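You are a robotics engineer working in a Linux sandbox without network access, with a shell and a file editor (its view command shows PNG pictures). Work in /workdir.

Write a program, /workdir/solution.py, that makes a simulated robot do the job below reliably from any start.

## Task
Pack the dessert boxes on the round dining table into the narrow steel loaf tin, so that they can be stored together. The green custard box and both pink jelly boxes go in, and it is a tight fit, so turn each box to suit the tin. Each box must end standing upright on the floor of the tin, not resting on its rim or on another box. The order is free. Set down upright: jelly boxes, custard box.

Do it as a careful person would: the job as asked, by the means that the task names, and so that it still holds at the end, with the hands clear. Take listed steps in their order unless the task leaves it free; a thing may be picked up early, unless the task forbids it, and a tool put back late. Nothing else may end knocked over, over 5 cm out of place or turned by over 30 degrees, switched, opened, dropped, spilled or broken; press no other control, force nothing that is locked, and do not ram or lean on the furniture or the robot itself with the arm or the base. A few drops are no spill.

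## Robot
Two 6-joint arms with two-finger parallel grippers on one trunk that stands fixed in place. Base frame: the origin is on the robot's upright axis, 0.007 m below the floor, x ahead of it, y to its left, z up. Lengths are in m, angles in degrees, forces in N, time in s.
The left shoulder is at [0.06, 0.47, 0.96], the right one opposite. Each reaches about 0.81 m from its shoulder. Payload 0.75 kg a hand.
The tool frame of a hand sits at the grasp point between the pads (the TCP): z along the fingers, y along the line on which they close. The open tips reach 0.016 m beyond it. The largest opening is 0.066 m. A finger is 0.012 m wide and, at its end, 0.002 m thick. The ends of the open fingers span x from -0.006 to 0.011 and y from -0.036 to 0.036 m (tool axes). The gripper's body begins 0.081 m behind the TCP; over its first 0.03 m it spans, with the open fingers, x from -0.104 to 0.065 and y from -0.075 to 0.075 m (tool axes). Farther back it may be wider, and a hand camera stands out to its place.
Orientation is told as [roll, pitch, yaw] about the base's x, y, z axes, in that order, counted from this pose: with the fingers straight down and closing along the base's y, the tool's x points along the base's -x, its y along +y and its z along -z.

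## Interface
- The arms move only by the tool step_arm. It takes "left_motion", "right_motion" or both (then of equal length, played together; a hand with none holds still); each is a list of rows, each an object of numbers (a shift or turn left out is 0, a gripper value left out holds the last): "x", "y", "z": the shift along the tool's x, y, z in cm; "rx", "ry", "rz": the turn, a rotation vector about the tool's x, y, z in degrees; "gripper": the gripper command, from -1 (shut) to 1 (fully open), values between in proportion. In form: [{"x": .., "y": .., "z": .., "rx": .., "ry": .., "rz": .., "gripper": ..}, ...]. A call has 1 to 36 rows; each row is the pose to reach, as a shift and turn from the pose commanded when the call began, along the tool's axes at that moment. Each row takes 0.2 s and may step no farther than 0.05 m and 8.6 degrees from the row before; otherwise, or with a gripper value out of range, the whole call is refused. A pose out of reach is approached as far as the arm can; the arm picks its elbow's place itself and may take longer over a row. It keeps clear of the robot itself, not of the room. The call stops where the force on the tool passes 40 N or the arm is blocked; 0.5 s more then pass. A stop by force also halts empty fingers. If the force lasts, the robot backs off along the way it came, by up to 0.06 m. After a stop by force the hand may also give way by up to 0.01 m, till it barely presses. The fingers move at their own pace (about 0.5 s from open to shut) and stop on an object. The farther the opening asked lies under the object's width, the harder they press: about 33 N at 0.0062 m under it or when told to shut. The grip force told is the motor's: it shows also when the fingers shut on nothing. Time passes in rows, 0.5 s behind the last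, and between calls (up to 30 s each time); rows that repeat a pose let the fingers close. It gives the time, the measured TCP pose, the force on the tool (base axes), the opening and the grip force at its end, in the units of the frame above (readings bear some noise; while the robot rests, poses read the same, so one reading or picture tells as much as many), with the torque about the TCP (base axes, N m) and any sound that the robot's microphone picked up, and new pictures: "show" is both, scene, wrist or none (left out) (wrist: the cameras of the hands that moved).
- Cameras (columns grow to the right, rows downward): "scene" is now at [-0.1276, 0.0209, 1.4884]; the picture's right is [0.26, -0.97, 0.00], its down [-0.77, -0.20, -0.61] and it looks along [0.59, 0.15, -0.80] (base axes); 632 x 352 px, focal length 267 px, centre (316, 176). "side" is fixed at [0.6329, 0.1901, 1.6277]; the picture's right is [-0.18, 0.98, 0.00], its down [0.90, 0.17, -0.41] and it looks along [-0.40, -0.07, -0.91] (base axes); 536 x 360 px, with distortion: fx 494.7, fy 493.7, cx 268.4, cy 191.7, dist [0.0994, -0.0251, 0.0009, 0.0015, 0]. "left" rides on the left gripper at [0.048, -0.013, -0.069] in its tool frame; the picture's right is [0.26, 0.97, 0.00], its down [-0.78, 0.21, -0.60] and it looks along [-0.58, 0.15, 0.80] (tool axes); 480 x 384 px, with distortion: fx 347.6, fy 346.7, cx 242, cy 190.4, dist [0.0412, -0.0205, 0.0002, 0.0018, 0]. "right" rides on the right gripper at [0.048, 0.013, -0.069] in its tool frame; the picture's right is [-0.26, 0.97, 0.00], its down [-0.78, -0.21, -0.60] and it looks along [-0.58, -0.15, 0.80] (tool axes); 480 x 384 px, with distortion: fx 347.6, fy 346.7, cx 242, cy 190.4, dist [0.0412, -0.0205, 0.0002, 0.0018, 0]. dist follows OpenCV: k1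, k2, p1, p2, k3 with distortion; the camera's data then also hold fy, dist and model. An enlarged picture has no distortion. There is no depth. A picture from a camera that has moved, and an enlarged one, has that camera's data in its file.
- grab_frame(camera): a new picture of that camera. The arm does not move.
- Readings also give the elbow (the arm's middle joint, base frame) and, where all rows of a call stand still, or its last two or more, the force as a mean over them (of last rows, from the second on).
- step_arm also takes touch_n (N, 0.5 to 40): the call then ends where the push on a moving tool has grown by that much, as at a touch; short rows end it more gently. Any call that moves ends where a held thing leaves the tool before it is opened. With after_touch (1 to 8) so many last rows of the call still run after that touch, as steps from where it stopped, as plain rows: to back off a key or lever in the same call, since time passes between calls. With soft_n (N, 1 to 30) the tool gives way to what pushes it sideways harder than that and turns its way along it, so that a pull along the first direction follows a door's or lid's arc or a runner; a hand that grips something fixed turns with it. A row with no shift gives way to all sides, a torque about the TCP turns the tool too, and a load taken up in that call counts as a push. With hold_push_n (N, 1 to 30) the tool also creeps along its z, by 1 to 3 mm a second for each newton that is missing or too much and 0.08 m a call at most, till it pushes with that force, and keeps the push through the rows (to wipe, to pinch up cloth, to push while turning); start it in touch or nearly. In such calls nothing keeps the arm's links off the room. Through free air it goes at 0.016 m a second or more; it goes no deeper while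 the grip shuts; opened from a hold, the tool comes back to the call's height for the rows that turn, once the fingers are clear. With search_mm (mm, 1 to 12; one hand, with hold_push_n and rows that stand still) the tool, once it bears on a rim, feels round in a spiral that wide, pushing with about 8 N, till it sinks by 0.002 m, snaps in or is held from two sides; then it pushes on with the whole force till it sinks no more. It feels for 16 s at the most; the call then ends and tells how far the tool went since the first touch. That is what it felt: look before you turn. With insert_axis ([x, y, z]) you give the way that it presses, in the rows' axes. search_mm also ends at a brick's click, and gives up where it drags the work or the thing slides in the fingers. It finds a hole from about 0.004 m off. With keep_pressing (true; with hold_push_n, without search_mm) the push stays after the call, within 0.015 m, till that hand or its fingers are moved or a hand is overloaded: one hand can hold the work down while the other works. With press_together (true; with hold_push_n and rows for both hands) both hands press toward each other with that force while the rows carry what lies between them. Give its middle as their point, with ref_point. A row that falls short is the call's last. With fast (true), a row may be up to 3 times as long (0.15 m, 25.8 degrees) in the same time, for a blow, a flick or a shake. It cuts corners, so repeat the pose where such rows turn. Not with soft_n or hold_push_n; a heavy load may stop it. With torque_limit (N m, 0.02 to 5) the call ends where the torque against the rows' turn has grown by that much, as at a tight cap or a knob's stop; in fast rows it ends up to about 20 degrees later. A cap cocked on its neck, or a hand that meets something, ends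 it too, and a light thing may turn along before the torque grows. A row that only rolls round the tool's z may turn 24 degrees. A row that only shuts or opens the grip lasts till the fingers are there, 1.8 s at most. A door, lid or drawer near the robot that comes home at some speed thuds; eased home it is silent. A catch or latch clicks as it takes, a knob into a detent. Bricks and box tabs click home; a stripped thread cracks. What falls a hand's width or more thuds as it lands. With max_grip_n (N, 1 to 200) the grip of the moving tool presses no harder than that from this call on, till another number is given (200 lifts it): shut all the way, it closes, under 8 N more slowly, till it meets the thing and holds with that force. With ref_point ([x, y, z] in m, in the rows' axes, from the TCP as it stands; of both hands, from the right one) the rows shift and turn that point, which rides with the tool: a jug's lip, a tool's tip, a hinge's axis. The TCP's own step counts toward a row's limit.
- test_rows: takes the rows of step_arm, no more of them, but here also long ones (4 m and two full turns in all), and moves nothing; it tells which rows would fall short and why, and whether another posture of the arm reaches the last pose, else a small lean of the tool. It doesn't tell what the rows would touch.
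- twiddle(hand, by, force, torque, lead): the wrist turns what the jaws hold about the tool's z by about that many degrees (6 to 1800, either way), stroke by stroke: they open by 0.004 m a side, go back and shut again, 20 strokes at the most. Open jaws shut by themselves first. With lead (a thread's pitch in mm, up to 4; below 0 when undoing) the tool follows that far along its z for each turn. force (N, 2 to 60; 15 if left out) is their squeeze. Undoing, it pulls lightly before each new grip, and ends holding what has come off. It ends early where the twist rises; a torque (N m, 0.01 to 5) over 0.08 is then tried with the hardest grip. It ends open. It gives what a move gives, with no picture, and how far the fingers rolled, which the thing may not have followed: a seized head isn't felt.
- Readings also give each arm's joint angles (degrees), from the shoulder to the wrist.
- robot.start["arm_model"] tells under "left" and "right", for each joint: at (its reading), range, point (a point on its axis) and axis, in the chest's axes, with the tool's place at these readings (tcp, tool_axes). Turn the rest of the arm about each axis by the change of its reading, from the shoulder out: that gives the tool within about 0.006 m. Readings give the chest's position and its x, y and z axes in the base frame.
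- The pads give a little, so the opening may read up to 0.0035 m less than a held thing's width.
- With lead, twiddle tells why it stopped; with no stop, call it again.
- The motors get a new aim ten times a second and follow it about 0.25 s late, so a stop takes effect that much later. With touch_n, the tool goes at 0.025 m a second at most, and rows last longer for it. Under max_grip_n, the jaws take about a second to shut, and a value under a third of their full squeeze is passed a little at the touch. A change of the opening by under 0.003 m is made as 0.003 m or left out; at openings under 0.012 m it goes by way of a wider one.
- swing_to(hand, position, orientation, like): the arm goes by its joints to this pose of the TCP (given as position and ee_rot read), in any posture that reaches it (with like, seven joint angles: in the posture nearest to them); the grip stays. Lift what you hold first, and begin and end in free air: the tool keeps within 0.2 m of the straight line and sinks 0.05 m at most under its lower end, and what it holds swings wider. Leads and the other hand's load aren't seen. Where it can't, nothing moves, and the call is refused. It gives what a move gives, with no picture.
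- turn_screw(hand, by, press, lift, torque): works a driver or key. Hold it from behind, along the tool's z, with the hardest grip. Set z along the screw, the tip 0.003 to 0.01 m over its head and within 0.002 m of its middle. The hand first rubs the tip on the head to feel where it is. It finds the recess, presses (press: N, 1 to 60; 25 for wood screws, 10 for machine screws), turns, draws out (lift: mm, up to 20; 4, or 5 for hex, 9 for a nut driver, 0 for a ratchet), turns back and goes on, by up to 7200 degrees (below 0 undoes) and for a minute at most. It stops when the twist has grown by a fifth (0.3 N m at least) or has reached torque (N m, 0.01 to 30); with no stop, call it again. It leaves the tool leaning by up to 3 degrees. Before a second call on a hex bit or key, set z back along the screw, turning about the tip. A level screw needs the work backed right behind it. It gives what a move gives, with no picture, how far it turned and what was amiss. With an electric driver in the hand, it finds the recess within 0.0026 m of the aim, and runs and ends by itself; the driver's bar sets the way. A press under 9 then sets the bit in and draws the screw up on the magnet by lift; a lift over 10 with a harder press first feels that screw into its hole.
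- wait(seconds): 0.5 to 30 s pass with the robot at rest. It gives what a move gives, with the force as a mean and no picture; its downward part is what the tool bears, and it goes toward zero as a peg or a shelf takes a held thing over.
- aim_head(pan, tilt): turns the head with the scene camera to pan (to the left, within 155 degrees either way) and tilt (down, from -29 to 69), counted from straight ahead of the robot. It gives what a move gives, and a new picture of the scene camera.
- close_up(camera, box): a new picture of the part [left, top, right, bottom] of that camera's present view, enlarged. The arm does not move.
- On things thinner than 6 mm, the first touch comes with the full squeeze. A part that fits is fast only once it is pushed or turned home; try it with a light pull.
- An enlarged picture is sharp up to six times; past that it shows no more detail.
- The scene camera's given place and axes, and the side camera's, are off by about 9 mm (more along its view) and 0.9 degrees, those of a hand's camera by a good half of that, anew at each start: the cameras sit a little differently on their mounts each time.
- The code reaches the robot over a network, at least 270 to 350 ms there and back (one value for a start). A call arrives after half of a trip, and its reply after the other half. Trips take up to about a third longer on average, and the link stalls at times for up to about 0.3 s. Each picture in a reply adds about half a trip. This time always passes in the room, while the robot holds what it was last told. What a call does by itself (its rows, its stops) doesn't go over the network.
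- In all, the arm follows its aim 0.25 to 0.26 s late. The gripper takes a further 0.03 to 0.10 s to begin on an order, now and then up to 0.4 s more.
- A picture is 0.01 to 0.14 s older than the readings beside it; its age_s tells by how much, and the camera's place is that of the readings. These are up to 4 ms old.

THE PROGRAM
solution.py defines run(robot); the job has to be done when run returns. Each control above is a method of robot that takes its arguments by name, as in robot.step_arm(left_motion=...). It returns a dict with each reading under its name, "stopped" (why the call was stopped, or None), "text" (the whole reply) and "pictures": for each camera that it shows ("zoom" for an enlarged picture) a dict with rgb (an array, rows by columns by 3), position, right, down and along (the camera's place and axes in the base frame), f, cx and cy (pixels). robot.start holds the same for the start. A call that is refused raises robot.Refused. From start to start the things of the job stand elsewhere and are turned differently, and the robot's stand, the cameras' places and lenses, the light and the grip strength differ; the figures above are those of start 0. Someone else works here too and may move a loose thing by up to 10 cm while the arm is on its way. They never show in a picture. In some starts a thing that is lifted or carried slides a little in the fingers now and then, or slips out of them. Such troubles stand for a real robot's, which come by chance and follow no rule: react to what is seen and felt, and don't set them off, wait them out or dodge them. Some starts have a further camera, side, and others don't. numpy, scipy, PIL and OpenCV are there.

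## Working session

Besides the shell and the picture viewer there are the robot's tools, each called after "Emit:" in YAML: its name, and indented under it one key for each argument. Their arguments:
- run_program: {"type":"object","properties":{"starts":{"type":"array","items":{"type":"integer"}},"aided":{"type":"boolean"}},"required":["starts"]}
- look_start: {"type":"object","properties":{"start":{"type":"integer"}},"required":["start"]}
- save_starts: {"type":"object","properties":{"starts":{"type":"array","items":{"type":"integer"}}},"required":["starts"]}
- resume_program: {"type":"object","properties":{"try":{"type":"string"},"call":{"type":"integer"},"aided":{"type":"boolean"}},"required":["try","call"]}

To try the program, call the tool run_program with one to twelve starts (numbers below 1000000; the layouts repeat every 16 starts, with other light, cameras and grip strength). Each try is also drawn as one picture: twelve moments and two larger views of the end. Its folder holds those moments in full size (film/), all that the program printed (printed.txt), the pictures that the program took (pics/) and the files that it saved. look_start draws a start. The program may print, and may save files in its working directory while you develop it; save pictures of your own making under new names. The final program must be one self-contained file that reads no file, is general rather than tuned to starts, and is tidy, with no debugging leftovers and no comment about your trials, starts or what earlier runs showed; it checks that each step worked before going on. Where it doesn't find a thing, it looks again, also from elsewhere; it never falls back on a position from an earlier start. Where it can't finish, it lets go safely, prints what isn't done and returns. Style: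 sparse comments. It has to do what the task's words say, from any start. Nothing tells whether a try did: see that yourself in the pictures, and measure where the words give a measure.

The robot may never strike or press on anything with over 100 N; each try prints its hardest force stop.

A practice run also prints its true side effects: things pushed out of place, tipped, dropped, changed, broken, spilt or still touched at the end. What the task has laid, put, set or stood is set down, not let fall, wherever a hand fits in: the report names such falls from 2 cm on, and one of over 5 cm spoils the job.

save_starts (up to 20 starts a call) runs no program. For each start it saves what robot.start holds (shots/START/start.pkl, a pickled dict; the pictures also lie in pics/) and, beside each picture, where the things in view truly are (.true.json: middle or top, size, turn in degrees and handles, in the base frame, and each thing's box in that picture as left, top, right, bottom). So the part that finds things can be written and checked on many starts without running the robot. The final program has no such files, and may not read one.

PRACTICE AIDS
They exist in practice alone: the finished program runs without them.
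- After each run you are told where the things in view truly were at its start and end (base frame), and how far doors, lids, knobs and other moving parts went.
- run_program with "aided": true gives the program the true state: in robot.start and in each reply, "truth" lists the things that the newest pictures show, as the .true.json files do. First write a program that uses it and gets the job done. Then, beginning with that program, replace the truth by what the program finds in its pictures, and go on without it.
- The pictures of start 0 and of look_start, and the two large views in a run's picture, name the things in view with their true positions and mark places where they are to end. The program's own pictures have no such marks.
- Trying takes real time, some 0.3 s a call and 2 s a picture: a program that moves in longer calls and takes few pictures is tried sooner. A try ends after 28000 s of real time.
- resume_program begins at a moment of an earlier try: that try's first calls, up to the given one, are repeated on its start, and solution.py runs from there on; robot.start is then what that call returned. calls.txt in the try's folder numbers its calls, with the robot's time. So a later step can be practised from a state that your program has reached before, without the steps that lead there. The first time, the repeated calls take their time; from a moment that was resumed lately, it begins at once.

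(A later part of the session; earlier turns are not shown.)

```bash
cd /workdir && cat build.sh && cat src/core.py src/vision.py
```

```text
#!/bin/bash
# ./build.sh dev -> solution.py with logging; ./build.sh final -> clean file
cd /workdir; cat src/core.py src/vision.py src/arm.py src/table.py src/task.py > all.py
(cat all.py; echo; echo "def debug(*a): pass") > lib.py
if [ "$1" = final ]; then grep -v '^ *debug(' all.py > solution.py; else cat all.py src/devwrap.py > solution.py; fi
python3 -m py_compile solution.py && wc -l solution.py
"""Packs two jelly boxes and a custard box upright into a loaf tin.

The jelly boxes stand across the two ends of the tin, the custard box lengthwise between them.
"""
import functools
import itertools

import cv2
import numpy as np
from scipy import ndimage, optimize
from scipy.spatial.transform import Rotation

SIZES = {'jelly': np.array([0.078, 0.028, 0.090]), 'custard': np.array([0.090, 0.048, 0.130])}
TIN_SIZE = np.array([0.220, 0.110, 0.070])
TIN_FLOOR = np.array([0.198, 0.088, 0.004])
MAX_OPENING = 0.066
FINGERTIP = 0.016
FINGERS_DOWN = np.diag([-1.0, 1.0, -1.0])
UP = np.array([0.0, 0.0, 1.0])


class Setback(Exception):
    """A step did not work; the table has to be looked at again."""


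# ---------------------------------------------------------------- geometry

def turn(vector):
    return cv2.Rodrigues(np.radians(np.asarray(vector, float)))[0]


def turn_vector(rotation):
    return Rotation.from_matrix(rotation).as_rotvec(degrees=True)


def pose(rotation=np.eye(3), position=(0, 0, 0)):
    result = np.eye(4)
    result[:3, :3], result[:3, 3] = rotation, position
    return result


def inverse(frame):
    return pose(frame[:3, :3].T, -frame[:3, :3].T @ frame[:3, 3])


def apply(frame, points):
    return np.asarray(points, float) @ frame[:3, :3].T + frame[:3, 3]


def shifted(frame, shift):
    return pose(frame[:3, :3], frame[:3, 3] + shift)


def at_level(frame, level):
    return shifted(frame, UP * (level - frame[2, 3]))


def nudged(frame, step):
    """Shifts a frame (m) and turns it about its own origin (degrees), both in world axes."""
    return pose(turn(step[3:]) @ frame[:3, :3], frame[:3, 3] + step[:3])


def difference(goal, frame):
    return np.r_[goal[:3, 3] - frame[:3, 3], turn_vector(goal[:3, :3] @ frame[:3, :3].T)]


def apart(first, second):
    step = difference(first, second)
    return np.linalg.norm(step[:3]), np.linalg.norm(step[3:])


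def heading(frame):
    return np.degrees(np.arctan2(frame[1, 0], frame[0, 0]))


def lean(frame):
    return np.degrees(np.arccos(np.clip(frame[2, 2], -1, 1)))


def wrap(angle, period=360.0):
    return (angle + period / 2) % period - period / 2


def unit(vector):
    return vector / np.maximum(np.linalg.norm(vector, axis=-1, keepdims=True), 1e-12)


def corners(size):
    return np.array(list(itertools.product((-0.5, 0.5), repeat=3))) * size


def lattice(size, spacing):
    axes = [np.linspace(-length / 2, length / 2, int(np.ceil(length / spacing)) + 1) for length in size]
    return np.stack(np.meshgrid(*axes), axis=-1).reshape(-1, 3)


def box_distance(points, frame, size):
    """Signed distance of points from a cuboid."""
    excess = np.abs(apply(inverse(frame), points)) - np.asarray(size) / 2
    return np.linalg.norm(np.maximum(excess, 0), axis=-1) + np.minimum(excess.max(axis=-1), 0)


def clearance(points, blocks):
    return min((box_distance(points, frame, size).min() for frame, size in blocks), default=1.0)


def rod(start, end, thickness):
    way = unit(end - start)
    side = unit(np.cross(UP + [1e-6, 0, 0], way))
    frame = pose(np.column_stack([way, side, np.cross(way, side)]), (start + end) / 2)
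    return frame, np.array([np.linalg.norm(end - start), 0, 0]) + thickness


def stand_block():
    """The platform that carries the arms."""
    return pose(position=[-0.15, 0, 0.82]), (0.6, 1.4, 0.19)


def tin_blocks(tin):
    length, width, height = TIN_SIZE + [0, 0, 0.005]
    return ([(tin @ pose(position=[0, side * width / 2, 0]), (length, 0.008, height)) for side in (-1, 1)]
            + [(tin @ pose(position=[side * length / 2, 0, 0]), (0.008, width, height)) for side in (-1, 1)])


def hand_blocks(tool, width, fingers_only=False):
    spans = []
    for back, half, thick in ((0.016, 0.012, 0.007), (0.0, 0.016, 0.013), (-0.016, 0.02, 0.02),
                              (-0.032, 0.025, 0.03), (-0.048, 0.027, 0.038), (-0.064, 0.027, 0.042)):
        spans += [((-half, half), (side * width / 2, side * (width / 2 + thick)), (back - 0.017, back))
                  for side in (-1, 1)]
    if not fingers_only:
        spans += [((-0.034, 0.034), (-0.09, 0.09), (-0.104, -0.081)),
                  ((0.04, 0.064), (-0.024, 0.024), (-0.086, -0.066)),
                  ((-0.106, -0.03), (-0.025, 0.025), (-0.145, -0.081)),
                  ((-0.04, 0.04), (-0.04, 0.04), (-0.235, -0.104))]
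    return [(tool @ pose(position=np.mean(span, axis=1)), np.ptp(span, axis=1)) for span in spans]


@functools.lru_cache
def hand_points(width):
    return np.vstack([apply(frame, lattice(size, 0.027)) for frame, size in hand_blocks(np.eye(4), width)])


# ---------------------------------------------------------------- pictures

def grey_balance(rgb):
    colours = cv2.blur(rgb, (5, 5))[::4, ::4].reshape(-1, 3) + 1
    paleness = colours.min(axis=1) * (colours.min(axis=1) > 0.68 * colours.max(axis=1))
    grey = np.median(colours[paleness >= np.percentile(paleness, 55)], axis=0)
    return grey.mean() / grey


class View:
    """An undistorted picture with its camera's pose, its colours balanced so that the table top is grey."""

    def __init__(self, picture, balance=None):
        self.focal = np.array([picture['f'], picture.get('fy', picture['f'])])
        self.centre = np.array([picture['cx'], picture['cy']]) - 0.5
        axes = np.column_stack([picture['right'], picture['down'], picture['along']])
        self.frame = pose(Rotation.from_matrix(axes).as_matrix(), picture['position'])
        rgb = np.ascontiguousarray(picture['rgb'], np.float32)
        self.shape = rgb.shape[:2]
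        if picture.get('dist') is not None:
            lens = np.array([[self.focal[0], 0, self.centre[0]], [0, self.focal[1], self.centre[1]], [0, 0, 1]])
            maps = cv2.initUndistortRectifyMap(lens, np.array(picture['dist'], float), None, lens,
                                               self.shape[::-1], cv2.CV_32FC1)
            rgb = cv2.remap(rgb, *maps, cv2.INTER_LINEAR, borderMode=cv2.BORDER_REPLICATE)
        self.balance = grey_balance(rgb) if balance is None else balance
        self.rgb = cv2.GaussianBlur(rgb, (0, 0), 0.7) * self.balance

    @property
    def eye(self):
        return self.frame[:3, 3]

    def project(self, points):
        local = (points - self.eye) @ self.frame[:3, :3]
        return local[..., :2] / np.maximum(local[..., 2:], 0.005) * self.focal + self.centre

    def ray(self, pixel):
        return unit(self.frame[:3, :3] @ np.r_[(pixel - self.centre) / self.focal, 1])

    def at_height(self, pixel, height):
        ray = self.ray(pixel)
        return self.eye + ray * (height - self.eye[2]) / min(ray[2], -0.05)

    def scale(self, point):
        """Pixels per metre at a point."""
        return self.focal[0] / max((point - self.eye) @ self.frame[:3, 2], 0.02)

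    def contains(self, pixels, border=3):
        return ((pixels >= border) & (pixels <= np.array(self.shape[::-1]) - 1 - border)).all(axis=-1)

    def sample(self, pixels):
        return cv2.remap(self.rgb, np.clip(pixels, -9, 9999).astype(np.float32), None, cv2.INTER_LINEAR,
                         borderMode=cv2.BORDER_REPLICATE)


def tint(rgb, kind):
    """How strongly colours show the pink of a jelly box or the green of the custard box."""
    red, green, blue = rgb[..., 0], rgb[..., 1], rgb[..., 2]
    high, middle, low, hues = (red, blue, green, (0.0, 0.7)) if kind == 'jelly' else (green, red, blue, (0.2, 1.15))
    hue = (middle - low) / np.maximum(high - low, 1)
    vivid = np.maximum(high - low, 0) / (high + low + 20) * np.clip(np.minimum(hue - hues[0], hues[1] - hue) * 14, 0, 1)
    if kind == 'jelly':
        return vivid
    rest = np.maximum(red, blue)
    return np.maximum(vivid, np.minimum(3 * (green - rest) / (green + rest + 20) - 0.06, 0.3))


def hidden(points, eye, blocks):
    """Which points lie behind or inside any of the cuboids (frame, size), seen from the eye."""
    result = np.zeros(points.shape[:-1], bool)
    for frame, size in blocks:
        back = inverse(frame)
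        origin = apply(back, eye)
        ways = apply(back, points) - origin + 1e-12
        first, second = (-np.asarray(size) / 2 - origin) / ways, (np.asarray(size) / 2 - origin) / ways
        enter, leave = np.minimum(first, second).max(axis=-1), np.maximum(first, second).min(axis=-1)
        result |= (enter < leave) & (enter < 1) & (leave > 0)
    return result


class BoxOutline:
    """The visible edges of a box, and how each shows in a picture."""

    BEVEL = 0.0003
    # Cosines of the viewing angle between which a face gets its colour back from the gloss.
    GLOSSY = (0.15, 0.35)

    def __init__(self, kind):
        self.kind, self.size = kind, SIZES[kind]

    def edges(self, frame, eye):
        """For each edge: its ends, a point on its better seen face, its style and its weight."""
        local_eye = apply(inverse(frame), eye)
        for axis, signs in itertools.product(range(3), itertools.product((-1, 1), repeat=2)):
            normals = np.delete(np.eye(3), axis, axis=0) * np.array(signs)[:, None]
            middle = normals.sum(axis=0) * (self.size / 2 - self.BEVEL)
            facing = normals @ unit(local_eye - middle)
            weight = np.interp(facing.max(), self.GLOSSY, (0, 1))
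            if weight > 0:
                half = np.eye(3)[axis] * (self.size / 2 - 0.002)
                yield (apply(frame, [middle - half, middle + half]), apply(frame, normals[facing.argmax()] * self.size / 2),
                       'crease' if facing.min() > 0.03 else 'border', weight)

    def plausible(self, style, colours, margin):
        tints = tint(colours, self.kind)
        inside, outside = np.roll(tints, 3, axis=1), np.roll(tints, -3, axis=1)
        if style == 'crease':
            return 0.7 * np.clip(inside / 0.1 - 0.5, 0, 1)
        # Print on the box has more of the box's colour beyond it; a true border has not.
        beyond = np.roll(ndimage.maximum_filter1d(tints, margin - 3), -((margin + 4) // 2), axis=1)
        return 0.25 + 0.75 * np.clip((inside - (outside + 3 * beyond) / 4) / np.maximum(0.7 * inside, 0.1), -0.3, 1)


class RimOutline:
    """Both edges of the rolled rim along each side of the tin."""

    RADIUS = 0.0025
    MIDDLE = np.array([0.1118, 0.0568, 0.035])

    def edges(self, frame, eye):
        middle = self.MIDDLE
        for axis, side in itertools.product((0, 1), (-1, 1)):
            ends = np.tile(middle * [side, side, 1], (2, 1))
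            ends[:, axis] = np.array([-1, 1]) * (middle[axis] - 0.012)
            ends = apply(frame, ends)
            wallward = unit(np.cross(ends[1] - ends[0], ends[0] - eye))
            wallward *= -np.sign(wallward @ (UP + 0.1 * side * frame[:3, 1 - axis]))
            yield ends + wallward * self.RADIUS, ends[0], 'wall', 1.0
            yield ends - wallward * self.RADIUS, ends[0], 'free', 1.0

    def plausible(self, style, colours, margin):
        light = colours.sum(axis=-1)
        return np.where(np.roll(light, 2, axis=1) > np.roll(light, -2, axis=1), 1.0, 0.0 if style == 'wall' else 0.6)


class Fit:
    """Moves an outline from an expected pose onto the edges in a picture.

    spread gives how far the pose may be off: three shifts (m) and three turns (degrees) about the pivot.
    seen counts the edges in view, and support is the share of them that the picture bears out.
    merit is like support, but low where few edges are in view.
    """

    SAMPLES = 24

    def __init__(self, view, outline, expected, spread, blocks=(), start=None, pivot=None, search=0.0, reach=0.005):
        self.view, self.outline, self.blocks = view, outline, blocks
        self.spread = np.maximum(spread, 1e-5)
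        self.pivot = pose(position=expected[:3, 3] if pivot is None else pivot)
        self.from_pivot = inverse(self.pivot) @ expected
        self.frame = expected if start is None else start
        scale = view.scale(self.frame[:3, 3])
        self.noise = 0.3 + 0.00025 * scale
        if search:
            self.slide(int(search * scale) + 2)
        for share in (1, 0.7, 0.4, 0.25):
            self.adjust(int(reach * share * scale) + 2)
        self.seen = borne_out = 0.0
        for _, _, strength, weights in self.traces(int(1 + self.noise)):
            self.seen += weights.mean()
            borne_out += (np.clip(strength.max(axis=1) / 0.3, 0, 1) * weights).mean()
        self.support = (borne_out + 0.2) / (self.seen + 0.2)
        self.merit = borne_out / max(self.seen, 1.5)

    def state(self):
        return difference(self.frame @ inverse(self.from_pivot), self.pivot) / self.spread

    def frame_at(self, state):
        return nudged(self.pivot, state * self.spread) @ self.from_pivot

    def traces(self, radius):
        """For each edge: points on it, its normal in the picture, edge strengths across it and the points' weights."""
        view = self.view
        margin = int(np.clip(0.012 * view.scale(self.frame[:3, 3]), 8, 24))
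        for ends, inside, style, weight in self.outline.edges(self.frame, view.eye):
            points = np.linspace(ends[0], ends[1], self.SAMPLES)
            pixels = view.project(points)
            seen = view.contains(pixels) & ~hidden(points, view.eye, self.blocks)
            if seen.sum() < 4 or np.ptp(pixels[seen], axis=0).max() < 8:
                continue
            along = unit(pixels[seen][-1] - pixels[seen][0])
            normal = np.array([along[1], -along[0]])
            normal *= np.sign(normal @ (pixels[seen][0] - view.project(inside)))
            grid = pixels[:, None] + np.arange(-radius - margin, radius + margin + 1)[:, None] * normal
            colours = sum(view.sample(grid + along * shift) for shift in (-1.5, 0, 1.5)) / 3
            slope = 2 * np.linalg.norm(np.gradient(colours, axis=1), axis=-1)
            slope /= ndimage.uniform_filter1d(np.linalg.norm(colours, axis=-1), 7) + 40
            strength = slope / (slope + 0.1) * self.outline.plausible(style, colours, margin) * view.contains(grid)
            yield points, normal, strength[:, margin:-margin] * seen[:, None], seen * weight

    def slide(self, radius):
        shifts = np.mgrid[-radius:radius + 1, -radius:radius + 1].reshape(2, -1).T
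        shifts = shifts[np.linalg.norm(shifts, axis=1) <= radius]
        score = np.zeros(len(shifts))
        for _, normal, strength, weights in self.traces(radius):
            profile = weights @ ndimage.maximum_filter1d(strength ** 2, 5)
            score += profile[np.round(shifts @ normal).astype(int) + radius]
        shift = shifts[np.argmax(score * (1 - 0.2 * (shifts ** 2).sum(axis=1) / radius ** 2))]
        middle = self.frame[:3, 3]
        effect = (self.view.project(middle + np.eye(3) * 0.001) - self.view.project(middle)).T * 1000 * self.spread[:3]
        if score.max() > 0:
            self.frame = shifted(self.frame, np.linalg.pinv(effect) @ shift * self.spread[:3])

    def best_line(self, strength, radius):
        """Offsets and strengths of the edge points along the straight line that gathers most strength."""
        rows = np.arange(self.SAMPLES)
        middles, slants = np.mgrid[-radius:radius + 1, -radius:radius + 1].reshape(2, -1, 1)
        lines = np.clip(np.round(middles + slants * np.linspace(-0.5, 0.5, self.SAMPLES)), -radius, radius)
        lines = lines.astype(int)
        score = (strength[rows, lines + radius] * (1 - 0.25 * (lines / radius) ** 2)).sum(axis=1)
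        near = np.clip(lines[np.argmax(score)][:, None] + np.arange(-2, 3), -radius, radius)
        values = strength[rows[:, None], near + radius]
        weights = values ** 4 + 1e-12
        return (near * weights).sum(axis=1) / weights.sum(axis=1), values.max(axis=1)

    def adjust(self, radius):
        found = []
        for points, normal, strength, weights in self.traces(radius):
            offsets, values = self.best_line(strength, radius)
            found.append((points, np.tile(normal, (len(points), 1)), self.view.project(points) @ normal + offsets,
                          np.clip(values / 0.4 - 0.15, 0, 1) ** 2 * weights))
        if not found:
            return
        points, normals, targets, trust = (np.concatenate(part) for part in zip(*found))
        local = apply(inverse(self.frame), points)
        state = self.state()

        def misses(values):
            moved = apply(self.frame_at(values), local)
            return ((self.view.project(moved) * normals).sum(axis=1) - targets) / self.noise

        for tolerance in np.geomspace(max(radius / self.noise / 2, 2), 1.5, 6):
            miss = misses(state)
            slopes = np.column_stack([(misses(state + step) - miss) * 100 for step in np.eye(6) / 100])
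            weighted = slopes.T * (trust * 3 / self.SAMPLES / (1 + (miss / tolerance) ** 2))
            state = state - np.linalg.solve(weighted @ slopes + np.eye(6), weighted @ miss + state)
        self.frame = self.frame_at(state)


def best_fit(view, outline, expected, spread, starts, **options):
    """Of the fits from several starts, the one that best matches edges, colour and expectation."""
    fits = [Fit(view, outline, expected, spread, start=start, **options) for start in starts]
    colour = (tint(view.rgb, outline.kind) > 0.13).astype(np.uint8)
    colour = cv2.morphologyEx(colour, cv2.MORPH_CLOSE, np.ones((15, 15), np.uint8))
    covered = np.array([colour[silhouette(view, [(fit.frame, outline.size + 0.002)])].sum() for fit in fits])
    merits = [fit.merit + 0.01 * (fit.seen - (fit.state() ** 2).sum()) for fit in fits]
    return fits[np.argmax(merits + 0.6 * covered / (covered.max() + 1))]


def tin_candidates(view, table, count=4):
    """Poses at which a bright rim of the tin's size runs above dark walls."""
    cell = 0.003
    grid = np.mgrid[0.12:0.85:cell, -0.55:0.55:cell].transpose(1, 2, 0)

    def brightness(depth):
        pixels = view.project(np.dstack([grid, np.full(grid.shape[:2], table + TIN_SIZE[2] - depth)]))
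        return np.log(view.sample(pixels).mean(axis=-1) + 10)

    contrast = np.clip(brightness(0.0) - brightness(0.02), -0.3, 0.8)
    found = []
    for yaw in range(0, 180, 3):
        stencil = np.zeros((101, 101), np.float32)
        outline = (corners(2 * RimOutline.MIDDLE)[[0, 2, 6, 4]] @ turn(UP * yaw).T)[:, 1::-1] / cell + 50
        cv2.polylines(stencil, [np.round(outline * 16).astype(np.int32)], True, 1.0, shift=4)
        score = cv2.filter2D(contrast, -1, stencil / stencil.sum(), borderType=cv2.BORDER_CONSTANT)
        place = np.unravel_index(np.argmax(score), score.shape)
        found.append((score[place], pose(turn(UP * yaw), np.r_[grid[place], table + TIN_SIZE[2] / 2])))
    chosen = []
    for _, frame in sorted(found, key=lambda entry: -entry[0]):
        if all(apart(frame, other)[0] > 0.02 or abs(wrap(heading(frame) - heading(other), 180)) > 10
               for other in chosen):
            chosen.append(frame)
    return chosen[:count]


def silhouette(view, blocks):
    mask = np.zeros(view.shape, np.uint8)
    for frame, size in blocks:
        pixels = np.clip(view.project(apply(frame, corners(size))), -9999, 9999)
        cv2.fillConvexPoly(mask, cv2.convexHull(np.round(pixels).astype(np.int32)), 1)
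    return mask > 0


def patches(view, kind, gap, smallest, without=()):
    """Pixel sets in a box's colour outside the given cuboids, largest first."""
    mask = ((tint(view.rgb, kind) > 0.13) & ~silhouette(view, without)).astype(np.uint8)
    mask = cv2.morphologyEx(mask, cv2.MORPH_OPEN, np.ones((3, 3), np.uint8))
    labels, count = ndimage.label(cv2.dilate(mask, np.ones((gap, gap), np.uint8)))
    labels *= mask
    areas = np.bincount(labels.ravel(), minlength=count + 1)[1:]
    return [np.argwhere(labels == index + 1)[:, ::-1] for index in np.argsort(-areas) if areas[index] >= smallest]


def colour_share(view, kind, frame, blocks=()):
    """The share of a box's visible bulk that has the box's colour; None where little of it is in view."""
    points = apply(frame, lattice(0.8 * SIZES[kind], 0.012))
    pixels = view.project(points)
    seen = view.contains(pixels) & ~hidden(points, view.eye, blocks)
    return (tint(view.sample(pixels[None, seen]), kind) > 0.1).mean() if seen.mean() > 0.1 else None


def wrap_patch(view, kind, patch, start, spread):
    """The pose near start whose silhouette wraps a coloured patch, which may be partly hidden."""
    angles = np.radians(np.arange(0, 360, 10))
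    directions = np.array([np.cos(angles), np.sin(angles)])
    extent = (cv2.convexHull(patch.astype(np.int32))[:, 0] @ directions).max(axis=0)
    points = corners(SIZES[kind])

    def misses(state):
        miss = (view.project(apply(nudged(start, state * spread), points)) @ directions).max(axis=0) - extent
        miss /= 0.002 * view.scale(start[:3, 3])
        return np.r_[np.where(miss > 0, np.sqrt(np.log1p(miss ** 2)), miss), state]

    return nudged(start, optimize.least_squares(misses, np.zeros(6), method='lm', max_nfev=300, ftol=1e-4).x * spread)


FINGERTIP_EDGES = (((0.009, 0.033, 0.016), (0.001, 0.033, 0.016), 20),
                   ((0.0008, 0.033, 0.015), (-0.0058, 0.0347, -0.004), 12),
                   ((0.0109, 0.035, 0.015), (0.014, 0.0402, 0.001), 12))


def mount_error(view, brightness):
    """Where a hand camera sits against its nominal place, from the outline of the open fingertips."""
    grid = np.mgrid[-6:7, -6:7, -6:7].reshape(3, -1).T / 6
    best = np.zeros(3)
    for span, gap in ((0.02, 12), (0.004, 4), (0.0012, 3)):
        shifts, smooth, contrasts = best + grid * span, cv2.GaussianBlur(brightness, (0, 0), gap / 2), []
        for side, (start, end, count) in itertools.product((-1, 1), FINGERTIP_EDGES):
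            points = np.linspace(start, end, count) * [1, side, 1]
            ends = view.project(points[[0, -1]])
            normal = unit(ends[1] - ends[0])[::-1] * [1, -1]
            normal *= np.sign(normal @ (ends[0] - view.project(np.array([0.005, side * 0.036, 0]))))
            pixels = view.project(points - shifts[:, None])
            inner, outer = (ndimage.map_coordinates(smooth, (pixels + normal * way).T[::-1], order=1, mode='nearest')
                            for way in (-gap, gap))
            contrasts.append(np.clip((outer - inner) / (outer + 20), -0.2, 0.7))
        score = np.vstack(contrasts).mean(axis=0)
        best = shifts[np.argmax(score)]
    return best, score.max()
```

```bash
cd /workdir && cat src/arm.py src/table.py
```

```text
# ---------------------------------------------------------------- arms

class Arm:
    """One arm, moved in the frame of its own readings."""

    ELBOW_OFFSET = 11.3
    # Degrees by which friction lets each joint trail its command.
    FRICTION = np.array([0.05, 0.9, 0.25, 0.0, 0.12, 0.0])

    def __init__(self, robot, side):
        self.robot, self.side = robot, side
        self.sign = 1 if side == 'left' else -1
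        model = robot.start['arm_model'][side]
        points = np.array(model['point'])
        self.shoulder = points[1] + robot.start['chest position']
        self.upper = np.linalg.norm(points[3] - points[1])
        self.fore = np.linalg.norm(points[5] - points[3])
        self.hand = np.linalg.norm(model['tcp'] - points[5])
        self.limits = np.array(model['range'])[[0, 1, 3, 4, 5, 6]]
        self.read(robot.start)
        self.command = self.pose.copy()
        self.slack = np.zeros(6)
        self.bias = np.zeros(6)
        first = View(robot.start['pictures'].get(side) or robot.grab_frame(camera=side)['pictures'][side])
        self.nominal_mount = self.mount = inverse(self.pose) @ first.frame
        self.backdrop = np.zeros(first.shape, np.float32)
        self.calibrate(first)

    def calibrate(self, view):
        """Finds the camera's true place on the hand from the fingertips, which stay dark in all pictures."""
        if self.width > MAX_OPENING - 0.001:
            self.backdrop = np.maximum(self.backdrop, view.rgb.max(axis=-1))
            view.frame = self.nominal_mount
            shift, contrast = mount_error(view, self.backdrop)
            if contrast > 0.45:
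                self.mount = shifted(self.nominal_mount, shift)
        view.frame = self.pose @ self.mount

    def look(self, balance=None):
        view = View(self.robot.grab_frame(camera=self.side)['pictures'][self.side], balance)
        self.pose = view.frame @ inverse(self.nominal_mount)
        view.frame = self.pose @ self.mount
        return view

    @property
    def seen_pose(self):
        """The tool's pose as the head camera would tell it."""
        return nudged(self.pose, self.bias)

    def reading_for(self, seen_pose):
        return nudged(seen_pose, -self.bias)

    def read(self, reply):
        angles = Rotation.from_euler('xyz', reply[self.side + '_ee_rot'], degrees=True)
        self.pose = pose(angles.as_matrix() @ FINGERS_DOWN, reply[self.side + '_position'])
        self.width = reply[self.side + '_width']
        self.force = np.array(reply.get(self.side + '_mean force') or reply[self.side + '_ft_force'])

    def joints(self, tool):
        """Joint angles for a tool pose, and the reach left over (m)."""
        wrist = tool[:3, 3] - self.hand * tool[:3, 2] - self.shoulder
        span = np.linalg.norm(wrist)
        bend = np.arccos(np.clip((span ** 2 - self.upper ** 2 - self.fore ** 2) / (2 * self.upper * self.fore), -1, 1))
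        swing = np.degrees(np.arctan2(wrist[1], wrist[0]))
        pitch = np.degrees(np.arctan2(np.hypot(*wrist[:2]), wrist[2])
                           - np.arctan2(self.fore * np.sin(bend), self.upper + self.fore * np.cos(bend)))
        bend = np.degrees(bend)
        rest = (turn(UP * swing) @ turn([0, pitch + bend, 0])).T @ tool[:3, :3]
        wrist_angles = np.degrees([np.arctan2(rest[1, 2], rest[0, 2]), np.arccos(np.clip(rest[2, 2], -1, 1)),
                                   np.arctan2(rest[2, 1], -rest[2, 0])])
        angles = np.r_[swing, pitch - self.ELBOW_OFFSET, bend + self.ELBOW_OFFSET, wrist_angles]
        return angles, self.upper + self.fore - span

    def elbow_at(self, angles):
        return self.shoulder + self.upper * turn(UP * angles[0]) @ turn([0, angles[1] + self.ELBOW_OFFSET, 0]) @ UP

    def tool_at(self, angles):
        forearm = turn(UP * angles[0]) @ turn([0, angles[1] + angles[2], 0])
        tool = forearm @ turn(UP * angles[3]) @ turn([0, angles[4], 0]) @ turn(UP * angles[5])
        return pose(tool, self.elbow_at(angles) + self.fore * forearm[:, 2] + self.hand * tool[:, 2])

    def blocks(self):
        """Cuboids around the arm and its hand, where the head camera sees them."""
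        tool = self.seen_pose
        elbow, wrist = self.elbow_at(self.joints(tool)[0]), apply(tool, UP * -self.hand)
        return hand_blocks(tool, self.width) + [rod(self.shoulder, elbow, 0.09), rod(elbow, wrist, 0.05)]

    def within_reach(self, tool, spare=0.006):
        """The pose, drawn level toward the shoulder as far as needed."""
        for _ in range(100):
            if self.joints(tool)[1] >= spare:
                break
            inward = (self.shoulder - tool[:3, 3] + self.hand * tool[:3, 2]) * [1, 1, 0]
            tool = shifted(tool, 0.002 * unit(inward))
        return tool

    def ease(self, tool):
        """Reach left over (m); negative where the pose is out of reach or near a joint's limit."""
        angles, spare = self.joints(tool)
        room = min((angles - self.limits[:, 0]).min(), (self.limits[:, 1] - angles).min(), angles[4] - 12)
        return min(spare, room * 0.002)

    def path(self, start, goal, pace, turn_pace):
        """Poses on the straight way to the goal, turning the way round that the wrist allows."""
        change = goal[:3, :3] @ start[:3, :3].T
        shortest = np.degrees(np.arctan2(change[1, 0] - change[0, 1], change[0, 0] + change[1, 1]))
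        rest = turn_vector(turn(-UP * shortest) @ change)
        first, last = self.joints(start)[0], self.joints(goal)[0]
        by_joints = (last[0] - last[5]) - (first[0] - first[5])
        spin = by_joints + wrap(shortest - by_joints)
        shift = goal[:3, 3] - start[:3, 3]
        # A nearly straight elbow has to move slowly, or its friction reads as a large force.
        elbow_pace = 0.0025 * first[2] * last[2]
        count = int(np.ceil(max(np.linalg.norm(shift) / pace, np.hypot(spin, np.linalg.norm(rest)) / turn_pace,
                                abs(last[2] - first[2]) / elbow_pace, 1)))
        return [pose(turn(UP * spin * part) @ turn(rest * part) @ start[:3, :3], start[:3, 3] + shift * part)
                for part in np.arange(1, count + 1) / count]

    def play(self, commands, opening=None, **options):
        """Commands the poses in turn; raises Setback where the arm is stopped."""
        poses = [self.command]
        for command in commands:
            poses += self.path(poses[-1], self.within_reach(command, 0.001), 0.048, 8.4)
        for begin in range(1, len(poses), 36):
            batch, rows = poses[begin:begin + 36], []
            for target in batch:
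                step = inverse(self.command) @ target
                values = np.r_[step[:3, 3] * 100, turn_vector(step[:3, :3])].round(4)
                rows.append(dict(zip(('x', 'y', 'z', 'rx', 'ry', 'rz'), values.tolist())))
                if opening is not None:
                    rows[-1]['gripper'] = float(np.clip(2 * opening / MAX_OPENING - 1, -1, 1))
            try:
                reply = self.robot.step_arm(**{self.side + '_motion': rows}, **options)
            except self.robot.Refused as refusal:
                raise Setback(f'a move was refused: {refusal}') from refusal
            self.read(reply)
            if reply['stopped']:
                self.command, self.slack = self.pose.copy(), np.zeros(6)
                raise Setback(reply['stopped'])
            self.command = batch[-1]

    def move(self, *goals, pace=0.03, gain=1.0, **options):
        """Goes through the goals, leading the command by as much as the arm will trail it."""
        lead = difference(self.command, self.pose)
        poses = [self.pose]
        for goal in goals:
            poses += self.path(poses[-1], nudged(goal, (gain - 1) * difference(goal, poses[-1])), pace, 7.0)
        angles = [self.joints(tool)[0] for tool in poses]
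        slack, commands = self.slack, []
        for before, after in zip(angles, angles[1:]):
            slack = np.clip(slack + 6 * (after - before), -self.FRICTION, self.FRICTION)
            commands.append(nudged(self.tool_at(after + slack - self.slack), lead))
        self.slack = slack
        self.play(commands + commands[-1:], **options)

    def settle(self, goal, within=0.0015, pace=0.015):
        for gain in (1.0, 1.0, 0.7, 0.7):
            distance, angle = apart(goal, self.pose)
            if distance < within and angle < 0.7:
                return
            self.move(goal, pace=pace, gain=gain)
        if apart(goal, self.pose)[0] > within + 0.006:
            raise Setback(f'the {self.side} hand does not get to its place')

    def set_opening(self, opening, **options):
        self.play([self.command], opening, **options)


# ---------------------------------------------------------------- the table

class Box:
    def __init__(self, kind, frame):
        self.kind, self.size, self.frame = kind, SIZES[kind], frame

    def block(self, margin=0.0):
        return self.frame, self.size + 2 * margin

    def lid(self):
        return apply(self.frame, lattice(self.size * [1, 1, 0], 0.01) + UP * self.size[2] / 2)

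    @property
    def upright(self):
        return lean(self.frame) < 10


class Table:
    """What the head camera shows of the tin and the boxes, in that camera's own version of the base frame."""

    COUNTS = {'custard': 1, 'jelly': 2}
    USUAL_HEIGHT = 0.75

    def __init__(self, robot):
        self.robot = robot
        self.camera = self.wide = self.tin = None
        self.height = self.USUAL_HEIGHT
        self.boxes = []

    def aim(self, pan, tilt):
        self.camera = View(self.robot.aim_head(pan=pan, tilt=tilt)['pictures']['scene'])

    def zoom(self, point, radius, rebalance=False):
        limit = np.array(self.camera.shape[::-1])
        half = np.minimum(radius * self.camera.scale(point) * limit / limit[1], limit / 2)
        middle = np.clip(self.camera.project(point), half, limit - half)
        box = np.round(np.r_[middle - half, middle + half]).astype(int).tolist()
        picture = self.robot.close_up(camera='scene', box=box)['pictures']['zoom']
        return View(picture, None if rebalance else self.wide.balance)

    def survey(self, cover=(), held=None):
        """Finds the tin and the boxes anew; cover lists what stands in the way."""
        self.wide = self.zoom(np.array([0.42, 0.04, self.height + 0.04]), 0.3, rebalance=True)
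        cover = list(cover) + ([held.block(0.004)] if held else [])
        self.find_tin(cover)
        earlier = self.boxes
        self.boxes = [box for box in earlier if box is held or hidden(box.lid(), self.wide.eye, cover).mean() > 0.5]
        for kind, count in self.COUNTS.items():
            ruled_out = [held.block(0.03)] if held and held.kind == kind else []
            for _ in range(count + 3):
                same = [box.block(0.004) for box in self.boxes if box.kind == kind]
                spots = [self.wide.at_height(patch.mean(axis=0), self.height + SIZES[kind][2] / 2)
                         for patch in patches(self.wide, kind, 5, 50, same + ruled_out)]
                spots = [spot for spot in spots if 0.12 < spot[0] < 0.9 and abs(spot[1]) < 0.65]
                if len(same) == count or not spots:
                    break
                box = self.find_box(kind, spots[0], cover, same + ruled_out, earlier)
                if box:
                    self.boxes.append(box)
                else:
                    ruled_out.append((pose(position=spots[0]), np.full(3, 0.07)))

    def fit_tin(self, view, guess, cover, search=0.012):
        spread = [0.03, 0.03, 0.03 if self.tin is None else 0, 0, 0, 5]
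        return Fit(view, RimOutline(), guess, spread, cover, search=search, reach=0.008)

    def find_tin(self, cover):
        if self.tin is not None and self.fit_tin(self.wide, self.tin, cover, 0).seen < 3.5:
            return
        guesses = tin_candidates(self.wide, self.height, 6) + ([] if self.tin is None else [self.tin])
        rough = sorted((self.fit_tin(self.wide, guess, cover) for guess in guesses),
                       key=lambda fit: -fit.support * np.sqrt(fit.seen))
        for guess in rough[:3]:
            fit = self.fit_tin(self.zoom(guess.frame[:3, 3] + UP * 0.03, 0.115), guess.frame, cover)
            debug('tin', fit.frame, fit.support, fit.seen)
            if fit.support > 0.66 and fit.seen > 2.5:
                self.tin, self.height = fit.frame, fit.frame[2, 3] - TIN_SIZE[2] / 2
                return
        raise Setback('the tin is not to be seen')

    def find_box(self, kind, spot, cover, without, earlier):
        view = self.zoom(spot, 0.11)
        found = patches(view, kind, 9, 300, without)
        if not found:
            return None
        patch = min(found, key=lambda pixels: np.linalg.norm(pixels.mean(axis=0) - view.project(spot)))
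        light = view.rgb[patch[:, 1], patch[:, 0]].max(axis=1)
        light /= np.percentile(light, 95)
        # The dim part of the patch may be the box's reflection in the tin.
        sure, top = patch[light > 0.55], patch[light > 0.75]
        cover = cover + self.obstacles()

        def refined(frame, search=0.025):
            fit = Fit(view, BoxOutline(kind), frame, [0.02, 0.02, 0.003, 0.5, 0.5, 8], cover, search=search)
            stray = np.mean(~silhouette(view, [(fit.frame, SIZES[kind] + 0.003)])[sure[:, 1], sure[:, 0]])
            return fit.merit - min(stray, 0.2), fit.frame

        def resting_on(face):
            half = np.abs(face[2]) @ SIZES[kind] / 2
            middle = self.height + 0.002 + half
            centre = view.at_height((patch.min(axis=0) + patch.max(axis=0)) / 2, middle)
            under_top = view.at_height((top.min(axis=0) + top.max(axis=0)) / 2, middle + half) - UP * half
            turns = [turn(UP * yaw) @ face for yaw in range(0, 180, 12)]
            return ([refined(wrap_patch(view, kind, patch, pose(turned, centre), [0.05, 0.05, 0, 0, 0, 1]))
                     for turned in turns]
                    + [refined(pose(self.tin[:3, :3] @ turn(UP * yaw) @ face, under_top)) for yaw in (0, 90)])

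        fits = [refined(box.frame, 0.008) for box in earlier
                if box.kind == kind and self.stands(box) and np.linalg.norm(box.frame[:3, 3] - spot) < 0.06]
        for face, handicap in (([0, 0, 0], 0), ([0, 90, 0], 0.1), ([90, 0, 0], 0.1)):
            if max((merit for merit, _ in fits), default=0) < 0.93 - handicap:
                fits += [(merit - handicap, frame) for merit, frame in resting_on(turn(face))]
        merit, frame = max(fits, key=lambda entry: entry[0])
        debug('box', kind, frame, merit, lean(frame))
        if merit < 0.5 or (colour_share(view, kind, frame, cover) or 0) < 0.45:
            return None
        return self.grounded(Box(kind, frame), view)

    def grounded(self, box, view):
        """Levels a standing box and slides it along the line of sight onto what it stands on."""
        if self.stands(box):
            middle = self.height + self.in_tin(box) * TIN_FLOOR[2] + box.size[2] / 2
            box.frame = pose(turn(UP * heading(box.frame)), view.at_height(view.project(box.frame[:3, 3]), middle))
        return box

    def has_moved(self, box, cover):
        fit = Fit(self.zoom(box.frame[:3, 3], 0.11), BoxOutline(box.kind), box.frame, [0.004, 0.004, 0.003, 0.5, 0.5, 2],
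                  cover + self.obstacles(box), reach=0.004)
        debug('moved', difference(fit.frame, box.frame), fit.support, fit.seen)
        return fit.seen > 1.5 and fit.support < 0.65

    def stands(self, box):
        return box.upright and abs(box.frame[2, 3] - box.size[2] / 2 - self.height) < 0.015

    def footprint(self, box):
        """The box's corners in the tin's frame."""
        return apply(inverse(self.tin) @ box.frame, corners(box.size))[:, :2]

    def in_tin(self, box):
        return self.stands(box) and (np.abs(self.footprint(box)) < TIN_SIZE[:2] / 2).all()

    def obstacles(self, but=None):
        return [stand_block()] + tin_blocks(self.tin) + [box.block() for box in self.boxes if box is not but]

    def is_bare(self, spot, radius):
        """Whether the picture shows nothing but table top around a spot."""
        def around(centre, half):
            return lattice([2 * half, 2 * half, 0], 0.01) + np.r_[centre[:2], self.height]

        def shades(points):
            colours = self.wide.sample(self.wide.project(points)[None])[0]
            return np.log(colours[~hidden(points, self.wide.eye, self.obstacles())] + 10)

        excess = shades(around(spot, radius)) - np.median(shades(around(self.tin[:3, 3], 0.2)), axis=0)
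        if not len(excess) or hidden(around(spot, radius), self.wide.eye, [stand_block()]).any():
            return False
        return np.mean((np.ptp(excess, axis=1) < 0.13) & (excess.mean(axis=1) > -0.6)) > 0.93
```

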